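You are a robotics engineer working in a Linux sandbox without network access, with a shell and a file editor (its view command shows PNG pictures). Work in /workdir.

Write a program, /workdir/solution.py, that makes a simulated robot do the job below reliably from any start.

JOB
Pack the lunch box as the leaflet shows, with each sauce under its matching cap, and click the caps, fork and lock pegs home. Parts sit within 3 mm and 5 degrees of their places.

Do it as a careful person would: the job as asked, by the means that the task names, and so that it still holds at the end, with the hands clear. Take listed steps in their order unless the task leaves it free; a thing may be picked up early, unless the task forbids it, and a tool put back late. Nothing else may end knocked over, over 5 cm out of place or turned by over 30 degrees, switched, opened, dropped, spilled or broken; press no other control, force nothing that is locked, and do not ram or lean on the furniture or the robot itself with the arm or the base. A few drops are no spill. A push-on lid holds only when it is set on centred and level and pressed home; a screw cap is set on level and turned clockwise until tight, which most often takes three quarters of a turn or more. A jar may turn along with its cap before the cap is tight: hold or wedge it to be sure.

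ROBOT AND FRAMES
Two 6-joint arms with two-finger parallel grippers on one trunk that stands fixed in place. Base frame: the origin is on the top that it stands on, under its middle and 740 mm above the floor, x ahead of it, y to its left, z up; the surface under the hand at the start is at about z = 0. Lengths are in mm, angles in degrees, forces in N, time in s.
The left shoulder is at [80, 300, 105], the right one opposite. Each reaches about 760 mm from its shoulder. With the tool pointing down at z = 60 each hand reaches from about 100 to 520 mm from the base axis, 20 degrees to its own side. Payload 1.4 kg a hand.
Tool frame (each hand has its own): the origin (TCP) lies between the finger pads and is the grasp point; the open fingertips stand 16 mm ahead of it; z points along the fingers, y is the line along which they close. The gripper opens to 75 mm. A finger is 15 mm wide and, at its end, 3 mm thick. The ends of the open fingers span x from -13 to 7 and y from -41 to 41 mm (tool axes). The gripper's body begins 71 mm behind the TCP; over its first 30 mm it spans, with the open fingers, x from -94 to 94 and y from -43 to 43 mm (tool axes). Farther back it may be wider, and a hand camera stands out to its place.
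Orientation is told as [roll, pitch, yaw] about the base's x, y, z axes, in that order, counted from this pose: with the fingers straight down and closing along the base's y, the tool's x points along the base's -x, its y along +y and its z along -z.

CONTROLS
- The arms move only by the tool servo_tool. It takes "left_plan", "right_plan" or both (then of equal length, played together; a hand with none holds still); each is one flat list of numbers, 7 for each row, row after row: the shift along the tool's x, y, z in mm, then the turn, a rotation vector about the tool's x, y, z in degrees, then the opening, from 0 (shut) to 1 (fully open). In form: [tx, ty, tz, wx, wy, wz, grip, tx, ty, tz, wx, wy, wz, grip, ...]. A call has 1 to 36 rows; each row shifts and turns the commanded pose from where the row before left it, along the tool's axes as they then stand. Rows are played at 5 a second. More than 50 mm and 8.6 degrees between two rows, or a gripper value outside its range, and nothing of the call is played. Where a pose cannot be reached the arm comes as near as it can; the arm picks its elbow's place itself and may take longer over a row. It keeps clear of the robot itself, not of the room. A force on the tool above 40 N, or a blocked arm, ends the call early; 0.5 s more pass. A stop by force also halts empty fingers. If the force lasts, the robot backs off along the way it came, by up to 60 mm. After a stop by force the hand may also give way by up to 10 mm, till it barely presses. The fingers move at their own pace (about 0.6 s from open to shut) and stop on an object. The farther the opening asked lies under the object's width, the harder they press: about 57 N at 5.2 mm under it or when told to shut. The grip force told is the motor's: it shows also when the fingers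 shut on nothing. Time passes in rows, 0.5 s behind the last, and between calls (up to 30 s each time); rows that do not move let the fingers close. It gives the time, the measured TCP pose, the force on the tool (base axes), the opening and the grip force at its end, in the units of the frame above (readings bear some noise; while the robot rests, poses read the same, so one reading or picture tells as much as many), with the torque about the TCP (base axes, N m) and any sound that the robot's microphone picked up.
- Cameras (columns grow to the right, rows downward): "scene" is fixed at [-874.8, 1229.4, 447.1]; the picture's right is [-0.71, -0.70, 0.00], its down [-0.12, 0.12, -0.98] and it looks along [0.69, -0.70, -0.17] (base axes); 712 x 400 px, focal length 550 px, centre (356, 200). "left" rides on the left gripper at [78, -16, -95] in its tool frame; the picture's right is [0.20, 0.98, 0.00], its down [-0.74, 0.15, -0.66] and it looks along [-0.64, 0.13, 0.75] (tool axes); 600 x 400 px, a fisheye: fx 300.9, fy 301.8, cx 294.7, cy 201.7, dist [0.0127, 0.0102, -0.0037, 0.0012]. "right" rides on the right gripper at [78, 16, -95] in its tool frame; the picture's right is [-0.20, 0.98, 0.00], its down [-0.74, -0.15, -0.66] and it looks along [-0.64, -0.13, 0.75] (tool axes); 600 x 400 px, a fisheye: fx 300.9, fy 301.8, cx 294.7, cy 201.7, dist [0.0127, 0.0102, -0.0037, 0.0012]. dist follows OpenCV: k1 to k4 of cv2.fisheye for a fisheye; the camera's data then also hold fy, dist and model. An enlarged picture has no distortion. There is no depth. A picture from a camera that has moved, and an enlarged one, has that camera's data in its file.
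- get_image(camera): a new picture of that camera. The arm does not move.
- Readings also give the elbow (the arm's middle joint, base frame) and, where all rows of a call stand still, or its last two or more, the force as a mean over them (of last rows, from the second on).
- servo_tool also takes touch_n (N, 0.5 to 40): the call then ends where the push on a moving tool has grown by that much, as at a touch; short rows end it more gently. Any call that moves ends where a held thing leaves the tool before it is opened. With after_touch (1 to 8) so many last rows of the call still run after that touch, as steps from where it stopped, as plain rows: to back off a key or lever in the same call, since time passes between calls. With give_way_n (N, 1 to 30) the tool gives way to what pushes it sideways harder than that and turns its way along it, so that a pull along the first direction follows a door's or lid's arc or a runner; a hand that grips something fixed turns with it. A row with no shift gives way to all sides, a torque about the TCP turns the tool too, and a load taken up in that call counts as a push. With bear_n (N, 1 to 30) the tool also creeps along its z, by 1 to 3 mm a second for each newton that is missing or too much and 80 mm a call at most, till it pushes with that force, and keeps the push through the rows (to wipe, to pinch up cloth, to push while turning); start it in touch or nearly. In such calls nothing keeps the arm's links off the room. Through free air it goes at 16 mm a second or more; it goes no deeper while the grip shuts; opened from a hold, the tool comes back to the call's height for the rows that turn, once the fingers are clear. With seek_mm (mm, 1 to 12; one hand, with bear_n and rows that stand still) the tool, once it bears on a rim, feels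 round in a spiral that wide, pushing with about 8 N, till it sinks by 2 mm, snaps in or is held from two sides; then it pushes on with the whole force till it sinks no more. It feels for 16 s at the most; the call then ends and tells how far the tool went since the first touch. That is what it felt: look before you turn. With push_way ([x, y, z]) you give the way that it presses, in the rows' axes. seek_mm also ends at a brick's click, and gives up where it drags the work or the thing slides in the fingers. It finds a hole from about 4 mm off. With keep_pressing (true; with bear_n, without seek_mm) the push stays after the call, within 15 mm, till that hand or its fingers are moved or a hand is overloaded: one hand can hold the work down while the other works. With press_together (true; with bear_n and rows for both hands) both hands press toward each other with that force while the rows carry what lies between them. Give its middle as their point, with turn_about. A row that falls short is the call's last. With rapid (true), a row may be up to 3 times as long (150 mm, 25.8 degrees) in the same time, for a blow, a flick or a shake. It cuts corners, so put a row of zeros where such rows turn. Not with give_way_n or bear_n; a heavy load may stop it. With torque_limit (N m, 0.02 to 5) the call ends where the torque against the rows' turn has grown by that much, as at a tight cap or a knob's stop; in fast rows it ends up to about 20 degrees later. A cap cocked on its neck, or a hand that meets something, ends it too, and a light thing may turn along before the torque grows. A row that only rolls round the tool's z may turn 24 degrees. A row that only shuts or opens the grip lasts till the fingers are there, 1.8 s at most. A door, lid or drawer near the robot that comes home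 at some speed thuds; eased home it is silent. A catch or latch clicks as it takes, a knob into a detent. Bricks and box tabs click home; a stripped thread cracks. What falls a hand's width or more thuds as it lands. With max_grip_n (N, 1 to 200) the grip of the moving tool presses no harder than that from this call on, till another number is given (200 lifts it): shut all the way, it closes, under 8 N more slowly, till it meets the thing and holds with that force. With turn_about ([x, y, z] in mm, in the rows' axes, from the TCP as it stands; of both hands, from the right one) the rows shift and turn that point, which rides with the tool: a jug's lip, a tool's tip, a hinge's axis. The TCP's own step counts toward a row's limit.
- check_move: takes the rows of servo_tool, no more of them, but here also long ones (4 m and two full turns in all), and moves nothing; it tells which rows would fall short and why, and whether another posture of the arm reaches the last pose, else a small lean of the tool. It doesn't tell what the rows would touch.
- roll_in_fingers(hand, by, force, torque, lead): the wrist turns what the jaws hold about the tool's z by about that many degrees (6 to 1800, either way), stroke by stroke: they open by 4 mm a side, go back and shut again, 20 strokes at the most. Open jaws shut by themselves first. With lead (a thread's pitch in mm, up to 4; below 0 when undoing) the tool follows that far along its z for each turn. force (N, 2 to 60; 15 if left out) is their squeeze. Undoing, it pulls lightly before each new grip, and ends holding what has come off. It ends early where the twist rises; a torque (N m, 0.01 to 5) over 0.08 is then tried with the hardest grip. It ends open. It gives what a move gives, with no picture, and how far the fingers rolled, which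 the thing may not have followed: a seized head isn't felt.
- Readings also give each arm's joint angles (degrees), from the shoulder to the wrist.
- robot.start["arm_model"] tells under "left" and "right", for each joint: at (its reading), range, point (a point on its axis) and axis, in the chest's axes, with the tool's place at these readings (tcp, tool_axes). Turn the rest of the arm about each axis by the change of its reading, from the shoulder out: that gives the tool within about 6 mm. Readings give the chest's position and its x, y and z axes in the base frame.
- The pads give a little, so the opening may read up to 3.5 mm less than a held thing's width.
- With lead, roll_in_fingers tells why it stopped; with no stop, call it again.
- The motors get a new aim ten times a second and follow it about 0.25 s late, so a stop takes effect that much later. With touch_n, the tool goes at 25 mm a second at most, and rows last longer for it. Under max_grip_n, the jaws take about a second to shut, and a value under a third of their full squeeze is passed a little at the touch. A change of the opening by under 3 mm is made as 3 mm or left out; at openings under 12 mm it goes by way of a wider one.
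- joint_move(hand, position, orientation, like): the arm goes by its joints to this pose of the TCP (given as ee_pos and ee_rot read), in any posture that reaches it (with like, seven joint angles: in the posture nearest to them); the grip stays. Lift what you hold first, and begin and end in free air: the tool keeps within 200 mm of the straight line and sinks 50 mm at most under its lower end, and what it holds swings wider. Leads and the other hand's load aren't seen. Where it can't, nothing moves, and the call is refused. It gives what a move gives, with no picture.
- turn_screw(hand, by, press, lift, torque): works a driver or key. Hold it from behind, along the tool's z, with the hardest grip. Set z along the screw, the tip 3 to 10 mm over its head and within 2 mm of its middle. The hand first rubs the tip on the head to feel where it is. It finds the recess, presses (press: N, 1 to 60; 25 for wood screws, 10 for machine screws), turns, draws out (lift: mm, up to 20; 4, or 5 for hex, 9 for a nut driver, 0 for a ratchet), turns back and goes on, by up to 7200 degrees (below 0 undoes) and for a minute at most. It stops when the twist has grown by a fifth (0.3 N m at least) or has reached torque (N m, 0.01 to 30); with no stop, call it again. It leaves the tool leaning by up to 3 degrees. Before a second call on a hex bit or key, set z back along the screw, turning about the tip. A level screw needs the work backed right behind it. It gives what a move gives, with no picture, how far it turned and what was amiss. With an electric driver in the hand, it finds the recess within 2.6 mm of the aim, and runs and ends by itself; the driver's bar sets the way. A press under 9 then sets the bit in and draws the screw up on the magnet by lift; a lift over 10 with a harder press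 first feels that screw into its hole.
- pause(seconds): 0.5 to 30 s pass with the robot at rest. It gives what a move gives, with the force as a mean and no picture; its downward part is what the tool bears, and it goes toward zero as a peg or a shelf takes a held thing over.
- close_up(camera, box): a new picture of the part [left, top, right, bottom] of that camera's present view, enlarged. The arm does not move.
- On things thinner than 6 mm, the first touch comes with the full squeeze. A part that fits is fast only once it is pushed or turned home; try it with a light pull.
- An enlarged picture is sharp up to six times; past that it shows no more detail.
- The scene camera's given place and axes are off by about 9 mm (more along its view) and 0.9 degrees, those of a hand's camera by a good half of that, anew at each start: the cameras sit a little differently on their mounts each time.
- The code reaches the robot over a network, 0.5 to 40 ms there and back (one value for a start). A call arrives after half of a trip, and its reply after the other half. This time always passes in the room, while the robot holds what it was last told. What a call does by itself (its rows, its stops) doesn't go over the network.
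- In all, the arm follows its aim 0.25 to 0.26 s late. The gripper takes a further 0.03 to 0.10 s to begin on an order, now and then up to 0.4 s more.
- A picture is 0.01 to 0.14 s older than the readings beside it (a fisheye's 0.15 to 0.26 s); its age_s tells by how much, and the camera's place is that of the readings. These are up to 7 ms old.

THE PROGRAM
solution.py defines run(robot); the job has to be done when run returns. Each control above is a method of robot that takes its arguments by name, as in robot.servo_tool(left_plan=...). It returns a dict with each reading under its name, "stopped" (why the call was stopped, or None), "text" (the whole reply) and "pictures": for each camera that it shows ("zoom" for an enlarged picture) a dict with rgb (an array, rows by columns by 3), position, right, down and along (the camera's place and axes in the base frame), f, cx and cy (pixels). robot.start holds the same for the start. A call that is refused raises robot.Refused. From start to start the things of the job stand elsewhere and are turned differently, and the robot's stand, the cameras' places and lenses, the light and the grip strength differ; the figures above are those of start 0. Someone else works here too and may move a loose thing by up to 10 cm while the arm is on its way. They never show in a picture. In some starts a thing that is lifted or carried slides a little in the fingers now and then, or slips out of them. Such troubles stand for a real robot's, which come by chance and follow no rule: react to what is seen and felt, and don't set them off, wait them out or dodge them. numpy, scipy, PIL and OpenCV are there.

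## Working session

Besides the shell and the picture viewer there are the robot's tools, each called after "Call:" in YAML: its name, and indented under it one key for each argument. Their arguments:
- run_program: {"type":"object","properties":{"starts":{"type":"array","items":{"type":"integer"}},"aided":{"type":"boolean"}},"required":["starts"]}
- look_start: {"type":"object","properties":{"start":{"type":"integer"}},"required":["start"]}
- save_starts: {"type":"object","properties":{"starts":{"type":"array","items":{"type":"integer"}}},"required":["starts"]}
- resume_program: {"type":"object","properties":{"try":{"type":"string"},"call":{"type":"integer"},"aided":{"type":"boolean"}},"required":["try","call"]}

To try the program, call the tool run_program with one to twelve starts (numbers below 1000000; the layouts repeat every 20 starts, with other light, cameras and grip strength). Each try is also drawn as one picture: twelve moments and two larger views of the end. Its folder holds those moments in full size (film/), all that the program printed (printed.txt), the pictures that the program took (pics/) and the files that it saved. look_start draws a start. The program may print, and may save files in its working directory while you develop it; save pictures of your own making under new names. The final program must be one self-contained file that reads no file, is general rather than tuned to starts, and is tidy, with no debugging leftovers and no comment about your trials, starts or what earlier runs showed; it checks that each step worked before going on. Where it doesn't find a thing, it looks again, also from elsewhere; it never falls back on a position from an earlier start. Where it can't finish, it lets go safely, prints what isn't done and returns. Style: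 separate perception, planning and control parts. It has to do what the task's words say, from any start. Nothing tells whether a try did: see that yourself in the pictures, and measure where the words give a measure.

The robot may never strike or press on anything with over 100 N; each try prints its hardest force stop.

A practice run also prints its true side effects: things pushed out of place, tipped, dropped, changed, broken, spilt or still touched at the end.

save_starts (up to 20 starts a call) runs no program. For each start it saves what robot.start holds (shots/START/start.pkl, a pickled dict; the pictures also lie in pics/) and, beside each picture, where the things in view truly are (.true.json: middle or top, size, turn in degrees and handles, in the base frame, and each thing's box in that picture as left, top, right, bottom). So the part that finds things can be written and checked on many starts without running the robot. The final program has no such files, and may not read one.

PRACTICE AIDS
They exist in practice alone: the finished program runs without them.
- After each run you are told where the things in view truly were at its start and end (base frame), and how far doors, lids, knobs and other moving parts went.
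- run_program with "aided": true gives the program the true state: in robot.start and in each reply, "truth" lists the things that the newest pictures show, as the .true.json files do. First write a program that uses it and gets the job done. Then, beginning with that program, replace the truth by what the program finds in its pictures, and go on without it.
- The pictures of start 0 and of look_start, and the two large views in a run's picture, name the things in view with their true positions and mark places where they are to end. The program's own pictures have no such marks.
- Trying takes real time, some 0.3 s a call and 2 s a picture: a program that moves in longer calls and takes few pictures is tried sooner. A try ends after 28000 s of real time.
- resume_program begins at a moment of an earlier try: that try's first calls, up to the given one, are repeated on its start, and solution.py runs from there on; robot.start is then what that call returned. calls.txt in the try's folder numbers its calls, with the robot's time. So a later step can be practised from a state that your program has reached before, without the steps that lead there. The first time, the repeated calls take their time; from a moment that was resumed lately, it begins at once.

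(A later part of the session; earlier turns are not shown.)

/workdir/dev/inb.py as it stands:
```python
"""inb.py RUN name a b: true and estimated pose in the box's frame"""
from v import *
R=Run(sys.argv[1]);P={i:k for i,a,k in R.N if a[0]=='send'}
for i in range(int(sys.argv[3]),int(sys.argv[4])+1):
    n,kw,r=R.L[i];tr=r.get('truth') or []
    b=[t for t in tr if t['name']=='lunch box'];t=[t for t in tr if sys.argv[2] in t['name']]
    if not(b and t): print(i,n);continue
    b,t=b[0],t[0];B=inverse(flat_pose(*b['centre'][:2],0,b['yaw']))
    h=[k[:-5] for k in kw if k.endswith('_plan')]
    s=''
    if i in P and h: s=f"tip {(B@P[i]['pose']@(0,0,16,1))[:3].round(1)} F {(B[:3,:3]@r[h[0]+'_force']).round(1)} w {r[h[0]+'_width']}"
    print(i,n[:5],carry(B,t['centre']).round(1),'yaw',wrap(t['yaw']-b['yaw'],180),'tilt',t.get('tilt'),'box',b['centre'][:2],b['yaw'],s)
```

Call:
run_program:
  starts: [29,34,38,40,50,51]
  aided: true

```text
start 29: the program ran to its end; ended at 377 s after 229 calls; force stops 0; side effects: none; picture: runs/052_start29/film.png
truly, at the start (base frame, mm): lunch box middle [360.0, 37.0, 33.0], turned -6.0 degrees; ice pack middle [427.0, 375.0, 12.0], turned -89.0 degrees; rolled lettuce wrap middle [358.0, 373.0, 20.0], turned -89.0 degrees; long divider middle [298.0, 360.0, 30.0], turned -89.0 degrees; short divider middle [301.0, 225.0, 30.0], turned -89.0 degrees; ketchup pot middle [243.0, 354.0, 26.0], turned -89.0 degrees; mustard pot middle [245.0, 284.0, 26.0], turned -89.0 degrees; mayo pot middle [241.0, 423.0, 26.0], turned -89.0 degrees; mini shaker middle [244.0, 213.0, 29.0], turned -89.0 degrees; lunch box lid middle [326.0, -223.0, 20.0], turned -73.0 degrees; red pot cap middle [310.0, -380.0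, 10.0], turned -73.0 degrees; yellow pot cap middle [440.0, -340.0, 10.0], turned -73.0 degrees; white pot cap middle [375.0, -360.0, 10.0], turned -73.0 degrees; lunch fork middle [205.0, -251.0, 17.0], turned -73.0 degrees; lock peg middle [431.0, 228.0, 19.0], turned -89.0 degrees; lock peg middle [366.0, 227.0, 19.0], turned -89.0 degrees
truly, at the end (base frame, mm): lunch box middle [203.0, 1.0, 33.0], turned 45.0 degrees; ice pack middle [427.0, 375.0, 12.0], turned -89.0 degrees; rolled lettuce wrap middle [358.0, 373.0, 20.0], turned -89.0 degrees; long divider middle [199.0, 4.0, 30.0], turned 45.0 degrees; short divider middle [301.0, 225.0, 30.0], turned -89.0 degrees; ketchup pot middle [243.0, 353.0, 26.0], turned -89.0 degrees; mustard pot middle [245.0, 284.0, 26.0], turned -89.0 degrees; mayo pot middle [241.0, 423.0, 27.0], turned -89.0 degrees; mini shaker middle [244.0, 213.0, 29.0], turned -89.0 degrees; lunch box lid middle [326.0, -223.0, 20.0], turned -73.0 degrees; red pot cap middle [310.0, -380.0, 10.0], turned -73.0 degrees; yellow pot cap middle [440.0, -340.0, 10.0], turned -73.0 degrees; white pot cap middle [375.0, -360.0, 10.0], turned -73.0 degrees; lunch fork middle [205.0, -251.0, 17.0], turned -73.0 degrees; lock peg middle [431.0, 228.0, 19.0], turned -89.0 degrees; lock peg middle [366.0, 227.0, 19.0], turned -89.0 degrees
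missing [] box [364.9 36.5] -6@40
Stopped: test over. Not done: long divider, short divider, ketchup pot, mustard pot, mayo pot, red cap, yellow cap, white cap, shaker, lid, fork, lock peg, lock peg.

start 34: the program ran to its end; ended at 381 s after 240 calls; force stops 0; side effects: none; picture: runs/052_start34/film.png
truly, at the start (base frame, mm): lunch box middle [281.0, 25.0, 33.0], turned 157.0 degrees; ice pack middle [417.0, 387.0, 12.0], turned -90.0 degrees; rolled lettuce wrap middle [347.0, 387.0, 20.0], turned -90.0 degrees; long divider middle [287.0, 375.0, 31.0], turned -90.0 degrees; short divider middle [287.0, 240.0, 30.0], turned -90.0 degrees; ketchup pot middle [232.0, 370.0, 26.0], turned -90.0 degrees; mustard pot middle [232.0, 300.0, 26.0], turned -90.0 degrees; mayo pot middle [232.0, 440.0, 27.0], turned -90.0 degrees; mini shaker middle [230.0, 230.0, 29.0], turned -90.0 degrees; lunch box lid middle [342.0, -238.0, 20.0], turned -92.0 degrees; red pot cap middle [276.0, -381.0, 10.0], turned -92.0 degrees; yellow pot cap middle [412.0, -386.0, 10.0], turned -92.0 degrees; white pot cap middle [344.0, -383.0, 10.0], turned -92.0 degrees; lunch fork middle [218.0, -225.0, 17.0], turned -92.0 degrees; lock peg middle [417.0, 240.0, 19.0], turned -90.0 degrees; lock peg middle [352.0, 240.0, 19.0], turned -90.0 degrees
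truly, at the end (base frame, mm): lunch box middle [222.0, 1.0, 33.0], turned 164.0 degrees; ice pack middle [417.0, 387.0, 13.0], turned -90.0 degrees; rolled lettuce wrap middle [347.0, 387.0, 21.0], turned -90.0 degrees; long divider middle [221.0, -3.0, 30.0], turned 164.0 degrees; short divider middle [287.0, 240.0, 30.0], turned -90.0 degrees; ketchup pot middle [232.0, 370.0, 27.0], turned -90.0 degrees; mustard pot middle [232.0, 300.0, 26.0], turned -90.0 degrees; mayo pot middle [232.0, 440.0, 27.0], turned -90.0 degrees; mini shaker middle [230.0, 230.0, 29.0], turned -90.0 degrees; lunch box lid middle [342.0, -238.0, 20.0], turned -92.0 degrees; red pot cap middle [276.0, -381.0, 10.0], turned -92.0 degrees; yellow pot cap middle [412.0, -386.0, 10.0], turned -92.0 degrees; white pot cap middle [344.0, -383.0, 10.0], turned -92.0 degrees; lunch fork middle [218.0, -225.0, 17.0], turned -92.0 degrees; lock peg middle [417.0, 240.0, 19.0], turned -90.0 degrees; lock peg middle [352.0, 240.0, 19.0], turned -90.0 degrees
missing [] box [266.9 26.2] 158@40
Stopped: test over. Not done: long divider, short divider, ketchup pot, mustard pot, mayo pot, red cap, yellow cap, white cap, shaker, lid, fork, lock peg, lock peg.

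start 38: the program ran to its end; ended at 367 s after 211 calls; force stops 0; side effects: none; picture: runs/052_start38/film.png
truly, at the start (base frame, mm): lunch box middle [325.0, 97.0, 33.0], turned 9.0 degrees; ice pack middle [417.0, 437.0, 12.0], turned -90.0 degrees; rolled lettuce wrap middle [347.0, 437.0, 20.0], turned -90.0 degrees; long divider middle [287.0, 425.0, 31.0], turned -90.0 degrees; short divider middle [287.0, 290.0, 30.0], turned -90.0 degrees; ketchup pot middle [232.0, 420.0, 26.0], turned -90.0 degrees; mustard pot middle [232.0, 350.0, 26.0], turned -90.0 degrees; mayo pot middle [232.0, 490.0, 27.0], turned -90.0 degrees; mini shaker middle [230.0, 280.0, 29.0], turned -90.0 degrees; lunch box lid middle [333.0, -169.0, 20.0], turned -74.0 degrees; red pot cap middle [315.0, -326.0, 10.0], turned -74.0 degrees; yellow pot cap middle [446.0, -288.0, 10.0], turned -74.0 degrees; white pot cap middle [380.0, -307.0, 10.0], turned -74.0 degrees; lunch fork middle [212.0, -195.0, 17.0], turned -74.0 degrees; lock peg middle [417.0, 290.0, 19.0], turned -90.0 degrees; lock peg middle [352.0, 290.0, 19.0], turned -90.0 degrees
truly, at the end (base frame, mm): lunch box middle [200.0, 35.0, 33.0], turned 44.0 degrees; ice pack middle [417.0, 437.0, 13.0], turned -90.0 degrees; rolled lettuce wrap middle [347.0, 437.0, 21.0], turned -90.0 degrees; long divider middle [196.0, 38.0, 30.0], turned 44.0 degrees; short divider middle [287.0, 290.0, 30.0], turned -90.0 degrees; ketchup pot middle [232.0, 420.0, 27.0], turned -90.0 degrees; mustard pot middle [232.0, 350.0, 26.0], turned -90.0 degrees; mayo pot middle [232.0, 490.0, 27.0], turned -90.0 degrees; mini shaker middle [230.0, 280.0, 29.0], turned -90.0 degrees; lunch box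 lid middle [333.0, -169.0, 20.0], turned -74.0 degrees; red pot cap middle [315.0, -326.0, 10.0], turned -74.0 degrees; yellow pot cap middle [446.0, -288.0, 10.0], turned -74.0 degrees; white pot cap middle [380.0, -307.0, 10.0], turned -74.0 degrees; lunch fork middle [212.0, -195.0, 17.0], turned -74.0 degrees; lock peg middle [417.0, 290.0, 19.0], turned -90.0 degrees; lock peg middle [352.0, 290.0, 19.0], turned -90.0 degrees
missing [] box [334.5 101.2] 10@38
Stopped: test over. Not done: long divider, short divider, ketchup pot, mustard pot, mayo pot, red cap, yellow cap, white cap, shaker, lid, fork, lock peg, lock peg.

start 40: the program ran to its end; ended at 425 s after 235 calls; force stops 0; side effects: none; picture: runs/052_start40/film.png
truly, at the start (base frame, mm): lunch box middle [342.0, 25.0, 33.0], turned 97.0 degrees; ice pack middle [410.0, 371.0, 12.0], turned -88.0 degrees; rolled lettuce wrap middle [340.0, 368.0, 20.0], turned -88.0 degrees; long divider middle [281.0, 354.0, 30.0], turned -88.0 degrees; short divider middle [285.0, 219.0, 30.0], turned -88.0 degrees; ketchup pot middle [226.0, 347.0, 26.0], turned -88.0 degrees; mustard pot middle [228.0, 277.0, 26.0], turned -88.0 degrees; mayo pot middle [223.0, 417.0, 26.0], turned -88.0 degrees; mini shaker middle [229.0, 207.0, 29.0], turned -88.0 degrees; lunch box lid middle [359.0, -229.0, 20.0], turned -92.0 degrees; red pot cap middle [294.0, -372.0, 10.0], turned -92.0 degrees; yellow pot cap middle [430.0, -376.0, 10.0], turned -92.0 degrees; white pot cap middle [362.0, -374.0, 10.0], turned -92.0 degrees; lunch fork middle [236.0, -216.0, 17.0], turned -92.0 degrees; lock peg middle [415.0, 224.0, 19.0], turned -88.0 degrees; lock peg middle [350.0, 221.0,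 19.0], turned -88.0 degrees
truly, at the end (base frame, mm): lunch box middle [223.0, 3.0, 33.0], turned 165.0 degrees; ice pack middle [410.0, 371.0, 12.0], turned -88.0 degrees; rolled lettuce wrap middle [340.0, 368.0, 20.0], turned -88.0 degrees; long divider middle [223.0, -1.0, 30.0], turned 165.0 degrees; short divider middle [285.0, 219.0, 30.0], turned -88.0 degrees; ketchup pot middle [226.0, 347.0, 26.0], turned -88.0 degrees; mustard pot middle [228.0, 277.0, 26.0], turned -88.0 degrees; mayo pot middle [223.0, 417.0, 26.0], turned -88.0 degrees; mini shaker middle [229.0, 207.0, 29.0], turned -88.0 degrees; lunch box lid middle [359.0, -229.0, 20.0], turned -92.0 degrees; red pot cap middle [294.0, -372.0, 10.0], turned -92.0 degrees; yellow pot cap middle [430.0, -376.0, 10.0], turned -92.0 degrees; white pot cap middle [362.0, -374.0, 10.0], turned -92.0 degrees; lunch fork middle [236.0, -216.0, 17.0], turned -92.0 degrees; lock peg middle [415.0, 224.0, 19.0], turned -88.0 degrees; lock peg middle [350.0, 221.0, 19.0], turned -88.0 degrees
missing ['shaker'] box [332.8 24.7] 96@50
Stopped: test over. Not done: long divider, short divider, ketchup pot, mustard pot, mayo pot, red cap, yellow cap, white cap, shaker, lid, fork, lock peg, lock peg.

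start 50: the program ran to its end; ended at 398 s after 250 calls; force stops 0; side effects: none; picture: runs/052_start50/film.png
truly, at the start (base frame, mm): lunch box middle [366.0, 31.0, 33.0], turned -1.0 degrees; ice pack middle [414.0, 382.0, 12.0], turned -88.0 degrees; rolled lettuce wrap middle [344.0, 379.0, 20.0], turned -88.0 degrees; long divider middle [285.0, 365.0, 30.0], turned -88.0 degrees; short divider middle [289.0, 231.0, 30.0], turned -88.0 degrees; ketchup pot middle [230.0, 359.0, 26.0], turned -88.0 degrees; mustard pot middle [232.0, 289.0, 26.0], turned -88.0 degrees; mayo pot middle [228.0, 429.0, 27.0], turned -88.0 degrees; mini shaker middle [232.0, 219.0, 29.0], turned -88.0 degrees; lunch box lid middle [368.0, -227.0, 20.0], turned -88.0 degrees; red pot cap middle [313.0, -374.0, 10.0], turned -88.0 degrees; yellow pot cap middle [449.0, -369.0, 10.0], turned -88.0 degrees; white pot cap middle [381.0, -372.0, 10.0], turned -88.0 degrees; lunch fork middle [244.0, -223.0, 17.0], turned -88.0 degrees; lock peg middle [419.0, 235.0, 19.0], turned -88.0 degrees; lock peg middle [354.0, 233.0, 19.0], turned -88.0 degrees
truly, at the end (base frame, mm): lunch box middle [211.0, -4.0, 33.0], turned 44.0 degrees; ice pack middle [414.0, 382.0, 13.0], turned -88.0 degrees; rolled lettuce wrap middle [344.0, 379.0, 21.0], turned -88.0 degrees; long divider middle [208.0, -1.0, 30.0], turned 44.0 degrees; short divider middle [289.0, 231.0, 30.0], turned -88.0 degrees; ketchup pot middle [230.0, 359.0, 27.0], turned -88.0 degrees; mustard pot middle [232.0, 289.0, 26.0], turned -88.0 degrees; mayo pot middle [228.0, 429.0, 27.0], turned -88.0 degrees; lunch box lid middle [368.0, -227.0, 20.0], turned -88.0 degrees; red pot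 cap middle [313.0, -374.0, 10.0], turned -88.0 degrees; yellow pot cap middle [449.0, -369.0, 10.0], turned -88.0 degrees; white pot cap middle [381.0, -372.0, 10.0], turned -88.0 degrees; lunch fork middle [244.0, -223.0, 17.0], turned -88.0 degrees; lock peg middle [419.0, 235.0, 19.0], turned -88.0 degrees; lock peg middle [354.0, 232.0, 19.0], turned -88.0 degrees; first lunch tray middle [324.0, 327.0, 9.0], turned -88.0 degrees
missing [] box [367.0 33.7] -0@42
Stopped: test over. Not done: long divider, short divider, ketchup pot, mustard pot, mayo pot, red cap, yellow cap, white cap, shaker, lid, fork, lock peg, lock peg.

start 51: the program ran to its end; ended at 437 s after 249 calls; force stops 0; side effects: none; picture: runs/052_start51/film.png
truly, at the start (base frame, mm): lunch box middle [292.0, -22.0, 33.0], turned -92.0 degrees; ice pack middle [417.0, 337.0, 12.0], turned -90.0 degrees; rolled lettuce wrap middle [347.0, 337.0, 20.0], turned -90.0 degrees; long divider middle [287.0, 325.0, 31.0], turned -90.0 degrees; short divider middle [287.0, 190.0, 30.0], turned -90.0 degrees; ketchup pot middle [232.0, 320.0, 26.0], turned -90.0 degrees; mustard pot middle [232.0, 250.0, 26.0], turned -90.0 degrees; mayo pot middle [232.0, 390.0, 27.0], turned -90.0 degrees; lunch box lid middle [344.0, -281.0, 20.0], turned -85.0 degrees; red pot cap middle [295.0, -431.0, 10.0], turned -85.0 degrees; yellow pot cap middle [430.0, -420.0, 10.0], turned -85.0 degrees; white pot cap middle [362.0, -425.0, 10.0], turned -85.0 degrees; lunch fork middle [220.0, -282.0, 17.0], turned -85.0 degrees; lock peg middle [417.0, 190.0, 19.0], turned -90.0 degrees; lock peg middle [352.0, 190.0, 19.0], turned -90.0 degrees; first lunch tray middle [325.0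, 285.0, 9.0], turned -90.0 degrees
truly, at the end (base frame, mm): lunch box middle [233.0, -56.0, 33.0], turned 165.0 degrees; ice pack middle [417.0, 337.0, 13.0], turned -90.0 degrees; rolled lettuce wrap middle [347.0, 337.0, 21.0], turned -90.0 degrees; long divider middle [232.0, -61.0, 30.0], turned 165.0 degrees; short divider middle [287.0, 190.0, 30.0], turned -90.0 degrees; ketchup pot middle [232.0, 320.0, 27.0], turned -90.0 degrees; mustard pot middle [232.0, 250.0, 26.0], turned -90.0 degrees; mayo pot middle [232.0, 390.0, 27.0], turned -90.0 degrees; mini shaker middle [230.0, 180.0, 29.0], turned -90.0 degrees; lunch box lid middle [344.0, -281.0, 20.0], turned -85.0 degrees; red pot cap middle [295.0, -431.0, 10.0], turned -85.0 degrees; yellow pot cap middle [430.0, -420.0, 10.0], turned -85.0 degrees; white pot cap middle [362.0, -425.0, 10.0], turned -85.0 degrees; lunch fork middle [220.0, -282.0, 17.0], turned -85.0 degrees; lock peg middle [417.0, 190.0, 19.0], turned -90.0 degrees; lock peg middle [352.0, 190.0, 19.0], turned -90.0 degrees
missing [] box [287.5 -26.3] -92@48
Stopped: test over. Not done: long divider, short divider, ketchup pot, mustard pot, mayo pot, red cap, yellow cap, white cap, shaker, lid, fork, lock peg, lock peg.
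```

```bash
cd /workdir; for d in runs/052*; do echo == $d; cut -c1-220 $d/trace.txt; done
```

```text
== runs/052_start29
missing [] box [364.9 36.5] -6@40
OFF 0
[2@40] drag left -> [209.2 1.2] 44
long divider@66 left 0.91/367 yaw 92 lean 18 roll 0 w 11.2 F 29.0
  see@70 0.99/177 0.97/482 0.97/482 chg [-2.4 0.0 -8.0 0.9 0.6 0.0] off [3.2 -0.8 69.4 -0.9 -0.5 0.1]
  see@77 0.95/174 0.96/478 0.96/478 chg [-1.6 -0.2 0.9 0.1 0.2 0.0] off [-1.6 1.0 66.6 0.0 0.2 -0.2]
  see@80 0.97/178 0.95/475 0.95/475 chg [-1.1 -0.1 0.7 0.1 0.1 0.0] off [0.2 0.1 65.4 0.0 0.2 0.1]
  down@96 [0.9 -0.1 2.6 0.0 -0.3 0.3] F [0.3, 0.5, 5.2] 
  set@101 long divider True 0.94/285 [1.2 0.5 0.4] 
OFF 1.5
[2@101] long divider@110 left 0.94/336 yaw -135 lean 18 roll 0 w 11.2 F 27.1
  see@113 0.98/159 0.96/481 0.96/481 chg [-2.4 -0.5 2.3 -0.4 -0.8 -0.4] off [2.1 1.3 76.4 0.7 0.6 -0.5]
  see@117 0.98/165 0.97/473 0.97/473 chg [-0.8 -0.1 0.7 0.0 0.1 0.0] off [0.0 0.2 65.3 0.1 0.1 0.0]
  down@133 [-0.7 0.2 1.9 -0.1 0.0 -0.0] F [0.9, 1.3, 2.7] 
  set@138 long divider True 0.92/340 [1.4 0.6 0.1] 
OFF -1.5
[2@138] long divider@146 left 0.93/334 yaw -136 lean 18 roll 0 w 11.2 F 29.7
  see@149 0.96/165 0.96/476 0.96/476 chg [-1.8 0.4 1.5 0.4 -0.3 -0.1] off [1.8 -1.4 76.1 -0.5 0.5 -0.1]
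  see@154 0.95/162 0.97/478 0.97/478 chg [-0.5 -0.1 0.3 -0.0 -0.0 -0.0] off [0.1 -1.4 66.9 -0.1 0.1 -0.1]
  see@160 0.94/160 0.96/471 0.96/471 chg [-0.6 -0.1 0.4 0.0 0.0 -0.0] off [-0.4 -1.4 67.0 -0.2 0.1 0.2]
  see@166 0.94/160 0.96/481 0.96/481 chg [-0.3 -0.1 0.3 -0.1 -0.2 -0.1] off [-0.7 0.5 65.4 0.1 0.1 0.0]
  down@186 [-0.3 -0.1 1.8 -0.1 0.1 -0.1] F [-0.6, 0.9, 1.4] 
  set@191 long divider True 0.94/297 [1.3 0.6 0.4] 
OFF 0
[2@191] long divider@199 left 0.91/324 yaw -136 lean 18 roll 0 w 11.2 F 28.3
  see@202 0.94/161 0.96/487 0.96/487 chg [-2.1 -0.2 1.4 -0.0 -0.7 0.0] off [-0.2 0.4 77.4 0.3 0.6 -0.5]
  see@206 0.99/171 0.98/482 0.98/482 chg [-0.6 -0.1 0.7 -0.0 -0.1 -0.0] off [0.4 0.5 65.5 0.2 0.1 0.0]
  down@222 [0.0 0.2 2.1 -0.0 0.0 -0.0] F [0.5, 0.0, 3.0] 
  set@227 long divider True 0.91/329 [1.2 0.3 0.4] 
wall 444 cpu 28 {'servo_tool': 335, 'get_image': 68}
== runs/052_start34
missing [] box [266.9 26.2] 158@40
OFF 0
[2@40] drag left -> [210.0 0.7] 165
long divider@66 left 0.89/395 yaw 90 lean 6 roll -0 w 11.2 F 26.0
  see@70 0.97/191 0.99/503 0.99/503 chg [-0.2 0.4 -0.2 0.2 -0.0 -0.2] off [-0.4 -2.2 79.2 -0.2 0.1 0.3]
  see@74 0.98/191 1.00/488 1.00/488 chg [0.0 0.0 -0.1 -0.0 -0.1 -0.0] off [-0.6 -0.2 64.7 -0.1 0.0 -0.0]
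  down@89 [0.6 -0.8 -0.8 0.2 0.0 -0.0] F [0.0, 0.3, 1.3] 
  set@94 long divider True 0.96/346 [0.4 -0.0 0.5] 
OFF 1.5
[2@94] long divider@105 left 0.95/389 yaw -15 lean 7 roll 0 w 11.5 F 27.1
  see@108 0.92/187 1.00/501 1.00/501 chg [0.2 0.2 4.1 0.1 0.2 -0.1] off [-0.1 0.4 77.8 -0.2 -0.0 -0.3]
  see@112 0.98/197 1.00/493 1.00/493 chg [-0.2 -0.1 0.9 0.0 -0.3 -0.0] off [0.5 1.0 64.8 0.2 -0.2 0.1]
  see@118 0.97/194 1.00/495 1.00/495 chg [-0.4 -0.1 0.9 0.0 -0.2 -0.0] off [0.6 -0.1 65.6 -0.1 -0.1 0.0]
  down@134 [0.6 -0.6 0.6 0.1 -0.0 -0.0] F [0.2, 0.7, 1.2] 
  set@139 long divider True 0.95/358 [0.3 0.1 0.5] 
OFF -1.5
[2@139] long divider@153 left 0.89/355 yaw -15 lean 7 roll 0 w 11.2 F 25.7
  see@156 0.94/195 1.00/503 1.00/503 chg [-1.7 -0.2 -0.0 -0.4 1.4 0.1] off [4.0 0.4 74.0 -0.1 -1.6 -0.1]
  see@164 0.94/197 1.00/490 1.00/490 chg [-0.2 0.1 -0.0 0.0 0.1 -0.0] off [2.1 -0.4 65.3 -0.1 -0.0 -0.3]
  see@170 0.94/200 0.99/498 0.99/498 chg [-0.3 0.1 -0.2 0.0 0.2 -0.0] off [-2.3 1.3 63.7 0.1 0.1 0.1]
  see@176 0.95/198 1.00/495 1.00/495 chg [0.1 0.1 0.1 0.0 0.0 -0.1] off [1.3 -0.5 66.7 -0.3 -0.2 -0.0]
  down@193 [0.8 -0.8 1.3 0.2 0.3 0.0] F [-1.0, 1.0, 0.3] 
  set@198 long divider True 0.93/328 [0.5 0.1 0.6] 
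OFF 0
[2@198] long divider@209 left 0.93/373 yaw -16 lean 7 roll 0 w 11.2 F 25.7
  see@212 0.96/189 1.00/501 1.00/501 chg [-1.4 0.0 0.1 -0.3 1.6 0.2] off [1.5 -0.7 76.3 0.0 -1.7 0.3]
  see@217 0.96/193 0.99/494 0.99/494 chg [0.0 0.1 -0.2 -0.0 0.1 -0.0] off [0.1 0.0 66.6 -0.1 -0.1 -0.1]
  down@233 [0.1 0.1 0.3 0.3 0.3 -0.1] F [1.2, -1.1, 3.7] 
  set@238 long divider True 0.92/331 [0.3 -0.0 0.5] 
wall 466 cpu 25 {'servo_tool': 362, 'get_image': 68}
== runs/052_start38
missing [] box [334.5 101.2] 10@38
OFF 0
[2@38] drag right -> [212.0 39.8] 44
long divider@65 left 0.90/360 yaw 91 lean 18 roll 0 w 11.4 F 26.1
  see@69 0.97/174 0.99/493 0.99/493 chg [-1.3 0.1 0.5 0.1 0.6 0.1] off [2.1 1.9 74.4 -0.3 -0.9 0.2]
  see@74 0.96/170 0.99/483 0.99/483 chg [-0.6 -0.1 0.7 0.1 -0.0 -0.0] off [-0.3 0.1 65.1 0.1 -0.1 -0.1]
  down@88 [0.6 -0.1 -1.0 0.0 0.0 0.0] F [0.2, -0.2, 2.0] 
  set@93 long divider True 0.96/308 [0.4 -0.1 0.3] 
OFF 1.5
[2@93] long divider@102 left 0.96/356 yaw -136 lean 18 roll -0 w 11.4 F 25.8
  see@105 0.98/177 0.98/482 0.98/482 chg [-2.2 0.1 3.6 0.7 -0.2 -0.1] off [2.0 -2.2 78.8 -0.6 0.1 -0.0]
  see@110 0.98/178 0.99/475 0.99/475 chg [-0.7 -0.2 0.6 -0.0 0.0 -0.0] off [0.5 1.3 64.1 0.3 -0.1 -0.1]
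  see@116 0.97/177 0.99/480 0.99/480 chg [-0.7 -0.2 0.6 0.0 0.1 0.0] off [0.1 0.4 65.3 0.3 0.0 -0.1]
  down@132 [0.1 -0.2 1.6 -0.4 0.1 0.2] F [0.5, 1.0, 2.4] 
  set@137 long divider True 0.96/303 [0.8 0.2 0.3] 
OFF -1.5
[2@137] long divider@145 left 0.95/348 yaw -136 lean 19 roll -0 w 11.2 F 26.2
  see@148 0.96/173 0.99/480 0.99/480 chg [-3.2 -0.3 2.5 0.4 0.5 -0.1] off [3.0 -1.2 78.6 -0.8 -0.5 -0.1]
  see@154 0.97/169 0.99/484 0.99/484 chg [-0.5 -0.1 0.3 0.0 0.2 0.1] off [-0.5 0.3 66.1 0.1 0.0 -0.1]
  down@170 [-0.7 -0.6 2.0 -0.1 0.2 0.1] F [-0.3, 0.3, 5.2] 
  set@175 long divider True 0.93/246 [1.0 0.7 0.3] 
OFF 0
[2@175] long divider@183 left 0.96/355 yaw -136 lean 18 roll 0 w 11.4 F 25.6
  see@186 0.98/174 0.99/485 0.99/485 chg [-1.6 0.1 4.0 0.5 -0.1 -0.1] off [-0.1 0.7 78.1 -0.3 0.1 0.0]
  see@190 0.97/173 0.99/483 0.99/483 chg [-0.7 -0.1 0.6 0.0 -0.0 0.0] off [0.0 0.5 66.0 0.0 0.0 0.1]
  down@204 [0.0 -0.1 1.4 -0.3 0.1 0.0] F [0.1, 1.3, 1.9] 
  set@209 long divider True 0.96/302 [1.1 0.7 0.2] 
wall 444 cpu 26 {'servo_tool': 348, 'get_image': 66}
== runs/052_start40
missing ['shaker'] box [332.8 24.7] 96@50
OFF 0
[2@50] drag right -> [213.0 1.8] 165
long divider@78 left 0.91/347 yaw 92 lean 12 roll -0 w 11.2 F 26.3
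  see@82 0.95/180 0.97/472 0.97/472 chg [0.5 0.1 1.1 0.2 -0.4 -0.2] off [-0.6 -2.2 78.2 -0.2 0.3 0.3]
  see@86 0.95/181 0.98/469 0.98/469 chg [-0.1 -0.1 0.2 -0.0 -0.2 -0.1] off [0.6 0.1 64.4 -0.3 -0.2 -0.0]
  down@100 [-0.4 0.5 1.2 -0.1 0.2 -0.2] F [0.4, -0.1, 2.7] 
  set@105 long divider True 0.95/327 [0.7 0.9 0.4] 
OFF 1.5
[2@105] long divider@115 left 0.88/333 yaw -16 lean 12 roll 0 w 11.2 F 26.7
  see@118 0.94/169 0.98/479 0.98/479 chg [1.3 -0.3 3.4 -0.3 -1.3 -0.2] off [-1.4 0.2 77.4 -0.3 1.2 -0.5]
  see@122 0.94/170 0.99/477 0.99/477 chg [-0.4 -0.1 0.4 0.0 -0.2 -0.1] off [0.0 0.1 67.0 -0.2 0.0 -0.2]
  down@138 [-1.1 -0.0 2.7 0.2 0.2 -0.0] F [0.1, 0.1, 2.7] 
  set@143 long divider True 0.97/336 [0.6 1.1 0.5] 
OFF -1.5
[2@143] long divider@153 left 0.93/318 yaw -16 lean 13 roll 0 w 11.2 F 25.6
  see@156 0.98/185 0.98/478 0.98/478 chg [1.5 -0.5 1.2 -0.3 -2.4 -0.6] off [-2.0 2.3 77.2 0.2 2.5 -0.9]
  see@161 0.96/185 0.98/478 0.98/478 chg [-0.4 -0.1 0.5 0.0 -0.2 -0.0] off [1.1 -1.2 65.1 -0.4 -0.3 0.2]
  see@167 0.98/184 0.98/466 0.98/466 chg [0.2 0.0 0.1 0.0 -0.1 -0.1] off [-0.2 1.1 67.4 0.2 -0.1 0.0]
  see@171 0.99/186 0.98/469 0.98/469 chg [0.0 0.0 0.1 0.1 0.0 -0.1] off [0.1 0.2 65.9 -0.0 -0.0 -0.1]
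  down@184 [0.5 -0.5 19.1 0.2 0.2 -0.0] F [0.2, 0.6, 1.9] 
  see@185 0.99/187 0.95/399 0.95/399 chg [0.2 0.1 0.1 0.1 -0.1 -0.1] off [1.6 0.6 19.9 0.1 0.3 -0.4]
  set@190 long divider True 0.95/333 [0.2 0.3 0.7] 
OFF 0
[2@190] long divider@201 left 0.95/324 yaw -16 lean 13 roll 0 w 11.2 F 26.8
  see@204 0.94/185 0.99/489 0.99/489 chg [-0.1 -0.7 1.8 -0.7 -1.3 -0.3] off [-0.2 -0.4 77.3 0.4 1.1 -0.5]
  see@212 0.91/178 0.99/479 0.99/479 chg [-0.4 -0.0 0.5 -0.0 -0.1 -0.1] off [0.4 -0.4 66.8 -0.2 0.1 -0.1]
  down@228 [-0.5 0.1 2.9 0.2 0.2 -0.1] F [-1.2, 0.5, 3.4] 
  set@233 long divider True 0.95/322 [0.9 1.0 0.6] 
wall 516 cpu 52 {'servo_tool': 371, 'get_image': 74}
== runs/052_start50
missing [] box [367.0 33.7] -0@42
OFF 0
[2@42] drag right -> [212.4 -2.0] 45
long divider@75 left 0.88/354 yaw 92 lean 18 roll 0 w 11.2 F 29.8
  see@79 0.93/153 0.98/493 0.98/493 chg [0.4 0.3 2.0 0.3 -0.6 -0.0] off [-0.2 0.4 78.1 -0.3 0.7 0.4]
  see@84 0.97/164 0.98/485 0.98/485 chg [0.0 -0.1 0.1 -0.2 -0.2 -0.0] off [-0.3 0.2 67.0 -0.1 -0.1 -0.1]
  down@99 [-0.4 0.3 0.9 -0.1 0.0 0.1] F [1.7, 0.7, 3.3] 
  set@104 long divider True 0.91/334 [1.2 0.8 0.4] 
OFF 1.5
[2@104] long divider@112 left 0.93/346 yaw -135 lean 18 roll 0 w 11.2 F 23.5
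  see@115 0.95/163 0.98/491 0.98/491 chg [-1.3 0.1 4.3 0.1 -0.8 -0.1] off [0.5 -0.3 78.7 -0.3 0.9 -0.6]
  see@120 0.95/159 0.98/472 0.98/472 chg [-0.3 -0.2 0.8 -0.0 -0.3 -0.1] off [-0.9 -0.4 68.0 -0.1 0.1 -0.1]
  see@126 0.96/157 0.98/475 0.98/475 chg [-0.0 -0.1 0.1 -0.1 -0.1 -0.0] off [-0.6 -0.8 66.9 0.2 -0.0 0.1]
  see@131 0.97/159 0.97/469 0.97/469 chg [-0.7 -0.1 0.9 0.1 -0.0 -0.0] off [0.1 0.4 65.7 -0.1 -0.0 0.1]
  down@144 [-0.6 -0.0 2.3 0.1 -0.0 -0.2] F [0.7, -0.2, 3.1] 
  set@149 long divider True 0.94/315 [1.0 0.8 0.3] 
OFF -1.5
[2@149] long divider@163 left 0.93/344 yaw -136 lean 18 roll 0 w 11.2 F 25.9
  see@166 0.96/167 0.98/491 0.98/491 chg [-1.1 -0.2 0.6 -0.4 -0.9 -0.1] off [1.3 0.5 75.3 0.5 1.2 -0.1]
  see@173 0.97/166 0.98/481 0.98/481 chg [-0.7 -0.2 1.1 0.2 -0.0 -0.1] off [-1.5 1.2 65.9 0.2 -0.1 -0.1]
  see@179 0.95/161 0.98/482 0.98/482 chg [-0.5 -0.1 0.7 0.0 0.0 -0.0] off [0.8 -0.5 66.0 0.0 -0.1 0.0]
  see@184 0.92/156 0.98/485 0.98/485 chg [-0.3 -0.1 0.5 -0.0 -0.0 -0.0] off [-0.4 -0.3 66.1 -0.2 0.1 -0.2]
  down@199 [1.1 0.3 0.9 -0.4 -0.2 0.1] F [0.7, -0.2, 3.6] 
  set@204 long divider True 0.91/333 [1.0 0.7 0.4] 
OFF 0
[2@204] long divider@214 left 0.96/349 yaw -136 lean 19 roll 0 w 11.2 F 26.9
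  see@217 1.00/162 0.99/492 0.99/492 chg [-1.1 -0.1 2.0 0.1 -0.6 -0.1] off [0.7 1.2 76.4 0.0 0.7 -0.1]
  see@223 0.97/163 0.99/483 0.99/483 chg [-0.5 -0.2 0.5 -0.2 -0.2 -0.0] off [-0.2 -0.9 68.0 -0.2 0.1 0.1]
  see@227 0.98/167 0.98/482 0.98/482 chg [-0.3 -0.2 0.4 -0.2 -0.3 -0.0] off [0.1 -0.2 66.4 -0.1 -0.0 -0.0]
  down@243 [0.2 -0.0 1.7 0.0 -0.0 0.1] F [0.7, 0.5, 5.7] 
  set@248 long divider True 0.90/333 [1.1 0.6 0.2] 
wall 464 cpu 26 {'servo_tool': 355, 'get_image': 70}
== runs/052_start51
missing [] box [287.5 -26.3] -92@48
OFF 0
[2@48] drag right -> [230.0 -60.5] 165
long divider@76 left 0.92/382 yaw 90 lean 18 roll -1 w 11.2 F 26.5
  see@80 0.98/184 0.97/489 0.97/489 chg [-0.7 -0.0 -2.1 0.4 -0.2 -0.2] off [-1.8 -2.1 73.1 -0.7 -0.1 0.5]
  see@86 0.97/180 0.97/496 0.97/496 chg [0.0 -0.0 -0.1 0.0 -0.1 -0.0] off [0.4 0.8 66.9 0.2 0.0 -0.1]
  see@92 0.97/181 0.97/487 0.97/487 chg [-0.1 -0.0 -0.0 0.1 0.0 -0.0] off [0.8 -1.1 66.2 -0.2 -0.1 -0.1]
  see@97 0.97/180 0.97/489 0.97/489 chg [0.0 -0.0 -0.1 0.0 -0.1 -0.0] off [0.0 0.1 66.0 0.0 0.1 -0.1]
  down@113 [0.3 0.5 2.3 0.1 0.0 -0.1] F [-0.2, -0.1, 1.6] 
  set@118 long divider True 0.95/358 [1.0 0.4 0.4] 
OFF 1.5
[2@118] long divider@127 left 0.95/352 yaw -15 lean 19 roll 0 w 11.2 F 27.2
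  see@130 0.88/175 0.98/499 0.98/499 chg [-0.7 0.2 0.3 0.3 0.7 0.1] off [-1.3 1.6 75.2 -0.4 -0.7 0.2]
  see@136 0.94/182 0.98/490 0.98/490 chg [0.3 0.0 -0.1 0.0 -0.3 -0.1] off [-0.3 -0.3 66.3 -0.1 -0.1 0.1]
  down@152 [0.1 -0.0 0.5 -0.0 0.0 0.1] F [0.3, -0.2, 0.6] 
  set@157 long divider True 0.93/311 [0.2 0.1 0.5] 
OFF -1.5
[2@157] long divider@169 left 0.95/355 yaw -15 lean 18 roll -0 w 11.3 F 26.1
  see@172 0.92/184 0.98/492 0.98/492 chg [-1.3 0.2 -2.9 0.4 1.4 0.2] off [0.8 1.7 73.7 -0.3 -0.9 -0.1]
  see@179 0.95/180 0.98/492 0.98/492 chg [0.0 0.1 -0.1 0.1 -0.0 -0.2] off [-0.7 0.2 67.9 0.0 0.1 0.0]
  down@195 [-0.1 0.0 1.6 0.2 0.2 0.1] F [-0.6, -0.5, 1.3] 
  set@200 long divider True 0.94/340 [1.0 0.5 0.5] 
OFF 0
[2@200] long divider@211 left 0.93/342 yaw -15 lean 19 roll -0 w 11.3 F 26.5
  see@214 0.91/166 0.98/492 0.98/492 chg [-0.5 0.1 1.6 0.4 0.3 -0.2] off [2.6 -0.6 79.1 -0.3 -0.4 -0.2]
  see@222 0.94/173 0.97/485 0.97/485 chg [-0.3 0.0 0.1 0.1 0.2 0.0] off [1.0 -1.0 64.3 -0.3 -0.2 0.2]
  see@226 0.93/174 0.97/486 0.97/486 chg [-0.1 0.0 0.2 0.0 -0.0 0.0] off [0.0 0.4 65.4 -0.0 0.1 -0.2]
  down@242 [0.4 -0.2 0.5 -0.0 0.1 0.0] F [0.9, 0.5, 2.6] 
  set@247 long divider True 0.95/353 [0.5 0.0 0.9] 
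wall 539 cpu 50 {'servo_tool': 397, 'get_image': 75}
```

```bash
cd /workdir; head -3 runs/051_start40/trace.txt; grep -h missing runs/05[12]*/trace.txt runs/048*/trace.txt; python3 dev/inb.py 052_start40 "long div" 172 192; cat dev/v.py | head -50
```

```text
missing [] box [336.0 29.5] 96@42
[0@42] drag right -> [215.2 0.9] 164
ice pack@70 left 0.95/304 yaw 92 lean 0 roll -0 w 29.7 F 23.9
missing [] box [368.1 34.1] -6@38
missing [] box [366.6 34.4] -1@38
missing [] box [288.7 -23.0] -92@42
missing [] box [321.3 -85.9] -91@45
missing [] box [272.7 7.0] 92@38
missing [] box [266.6 27.0] 158@40
missing [] box [324.5 39.4] -73@38
missing [] box [279.5 30.8] 165@46
missing [] box [232.4 -80.4] 91@44
missing ['shaker'] box [331.2 97.5] 10@46
missing [] box [278.4 -96.1] -90@50
missing [] box [336.0 29.5] 96@42
missing [] box [364.9 36.5] -6@40
missing [] box [266.9 26.2] 158@40
missing [] box [334.5 101.2] 10@38
missing ['shaker'] box [332.8 24.7] 96@50
missing [] box [367.0 33.7] -0@42
missing [] box [287.5 -26.3] -92@48
missing [] box [309.1 -71.2] -100@42
missing [] box [362.1 91.3] -170@42
missing [] box [326.8 18.2] -82@42
missing [] box [373.4 53.4] -82@40
missing [] box [337.1 9.4] -3@40
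missing [] box [307.1 89.8] 176@38
172 servo [-3.5  5.3 95. ] yaw 0.0 tilt 1 box [222.0, 3.0] 165.0 tip [  4.8   7.3 108.4] F [-1.6  0.7  0.3] w 11.2
173 servo [-3.2  4.3 94. ] yaw 0.0 tilt 2 box [222.0, 3.0] 165.0 tip [  5.6   6.8 106.8] F [-1.9  0.9  0.3] w 11.2
174 servo [ 0.9  4.4 92. ] yaw 0.0 tilt 2 box [222.0, 3.0] 165.0 tip [ 10.4   7.  105.6] F [-1.6  0.8  0.6] w 11.2
175 servo [-1.3  4.8 86. ] yaw 0.0 tilt 2 box [222.0, 3.0] 165.0 tip [ 7.   7.5 98.5] F [ 1.  -0.3 -0.8] w 11.2
176 servo [-1.6  5.8 84. ] yaw 1.0 tilt 3 box [222.0, 3.0] 165.0 tip [ 6.1  8.  96.7] F [ 0.5  0.7 -0.8] w 11.2
177 servo [-1.6  5.8 84. ] yaw 1.0 tilt 3 box [222.0, 3.0] 165.0 tip [ 6.1  7.9 96.7] F [ 0.1  0.2 -0.8] w 11.2
178 servo [-1.3  4.8 82. ] yaw 0.0 tilt 3 box [222.0, 3.0] 165.0 tip [ 6.5  6.8 94.6] F [0.1 0.7 0. ] w 11.2
179 servo [-2.3  4.6 83. ] yaw 0.0 tilt 3 box [222.0, 3.0] 165.0 tip [ 5.8  6.6 95.9] F [ 1.4 -0.6 -1.4] w 11.2
180 servo [-1.3  4.8 75. ] yaw 0.0 tilt 3 box [222.0, 3.0] 165.0 tip [ 6.3  6.8 87.5] F [-0.8  0.9 -0.7] w 11.2
181 servo [-0.3  5.1 67. ] yaw 0.0 tilt 3 box [223.0, 3.0] 165.0 tip [ 7.1  6.6 80.2] F [-1.9  0.4 -0.3] w 11.2
182 servo [-0.1  4.1 60. ] yaw 0.0 tilt 3 box [223.0, 3.0] 165.0 tip [ 7.5  6.3 72.5] F [-0.4  0.9  0.3] w 11.2
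183 servo [-0.3  5.1 54. ] yaw 0.0 tilt 3 box [223.0, 3.0] 165.0 tip [ 7.3  6.3 67. ] F [ 0.6 -0.2  1.6] w 11.2
184 servo [-0.3  5.1 47. ] yaw 0.0 tilt 2 box [223.0, 3.0] 165.0 tip [ 7.4  6.4 59.8] F [-0.  -0.6  1.9] w 11.2
185 get_i [-0.3  5.1 47. ] yaw 0.0 tilt 2 box [223.0, 3.0] 165.0 
186 servo [-0.3  5.1 47. ] yaw 0.0 tilt 2 box [223.0, 3.0] 165.0 tip [ 7.9  6.9 60.5] F [ 0.7 -0.8  1.1] w 11.2
187 servo [ 0.6  5.3 30. ] yaw 0.0 tilt 0 box [223.0, 3.0] 165.0 tip [ 8.2  7.2 60.5] F [ 0.1 -0.1 -0.1] w 18.2
188 servo [ 0.6  5.3 30. ] yaw 0.0 tilt 0 box [223.0, 3.0] 165.0 tip [ 7.4  8.3 78.7] F [ 0.4  0.1 -1.2] w 18.2
189 servo [ 0.6  5.3 30. ] yaw 0.0 tilt 0 box [223.0, 3.0] 165.0 tip [ 6.8  9.  87.4] F [-0.4 -0.8 -0.6] w 74.9
190 get_i [ 0.6  5.3 30. ] yaw 0.0 tilt 0 box [223.0, 3.0] 165.0 
191 servo [ 0.6  5.3 30. ] yaw 0.0 tilt 0 box [223.0, 3.0] 165.0 tip [ 7.7  7.1 88.7] F [-0.9  0.6  0.5] w 74.9
192 get_i [ 0.6  5.3 30. ] yaw 0.0 tilt 0 box [223.0, 3.0] 165.0 
"""v.py run [list | idx... | name substring]: overlays of logged sightings"""
import os,sys
sys.path.insert(0,'/workdir/dev')
from lib import *
KINDS={k.name:k for k in [TRAY,BOX,CLOSED_BOX,ICE_PACK,WRAP,LONG_DIVIDER,SHORT_DIVIDER,*POTS.values(),*CAPS.values(),SHAKER,LID,FORK,PEG]}
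class Run:
    def __init__(s,name):
        s.dir=glob.glob(f'/workdir/runs/{name}*')[0] if '_' not in name else f'/workdir/runs/{name}'
        s.L,s.N=pickle.load(open(s.dir+'/log.pkl','rb'))
        fs=[f for f in sorted(glob.glob(s.dir+'/pics/*.png'),key=lambda f:int(os.path.basename(f).split('_')[0])) if not os.path.basename(f).startswith('000')]
        ids=[i for i,(n,k,r) in enumerate(s.L) if n in('get_image','close_up')]
        s.files=dict(zip(ids,fs[len(fs)-len(ids):]));s.ok=len(ids)==len(fs)
        s.S={}
        for i,a,k in s.N:
            if a[0]=='sight': s.S.setdefault(i,[]).append((a[1],k))
    def view(s,i,gains=None):
        p=dict(list(s.L[i][2]['pictures'].values())[0]);p['rgb']=np.array(Image.open(s.files[i]).convert('RGB'))
        if gains is None: gains=s.S[i][0][1]['gains'] if i in s.S else (1,1,1)
        return View(p,gains)
    def others(s,k): return [(hand_shape(round(max(o,0)*5)/5),T) for o,T in k['hands']]+[(KINDS[n].shape,T) for n,T in k['others']]
    def draw(s,i,scale=1,only=None):
        v=s.view(i);sets=[];best={}
        for n,k in s.S.get(i,[]):
            if only and only not in n: continue
            if n not in best or k['support']>=best[n]['support'] or k['found']: best[n]=k
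        for n,k in best.items():
            c=Contour(v,KINDS[n].shape,k['frame']@pose_of(k['change']),s.others(k))
            if not len(c.points): continue
            o,wt=c.borders(v,3);ok=((abs(o)<2.5*np.hypot(.3,.12*c.scale)[:,None])&(wt>.15)).any(1)
            sets+=[(c.pixels[~ok],(255,0,255)),(c.pixels[ok],(255,255,0))]
        im=overlay(v,sets,scale);cv2.putText(im,str(i),(5,22),0,.7,(255,0,255),2);return im
if __name__=='__main__':
    R=Run(sys.argv[1]);a=sys.argv[2:]
    if not a:
        print(R.ok)
        for i in R.files: print(i,os.path.basename(R.files[i]),' '.join(f"{n}:{k['support']:.2f}" for n,k in R.S.get(i,[]))[:170])
    else:
        sc=1;cols=3
        for x in list(a):
            if x.startswith('s='): sc=float(x[2:]);a.remove(x)
            if x.startswith('c='): cols=int(x[2:]);a.remove(x)
        sheet([R.draw(int(i),sc) for i in a],min(cols,len(a)))
```

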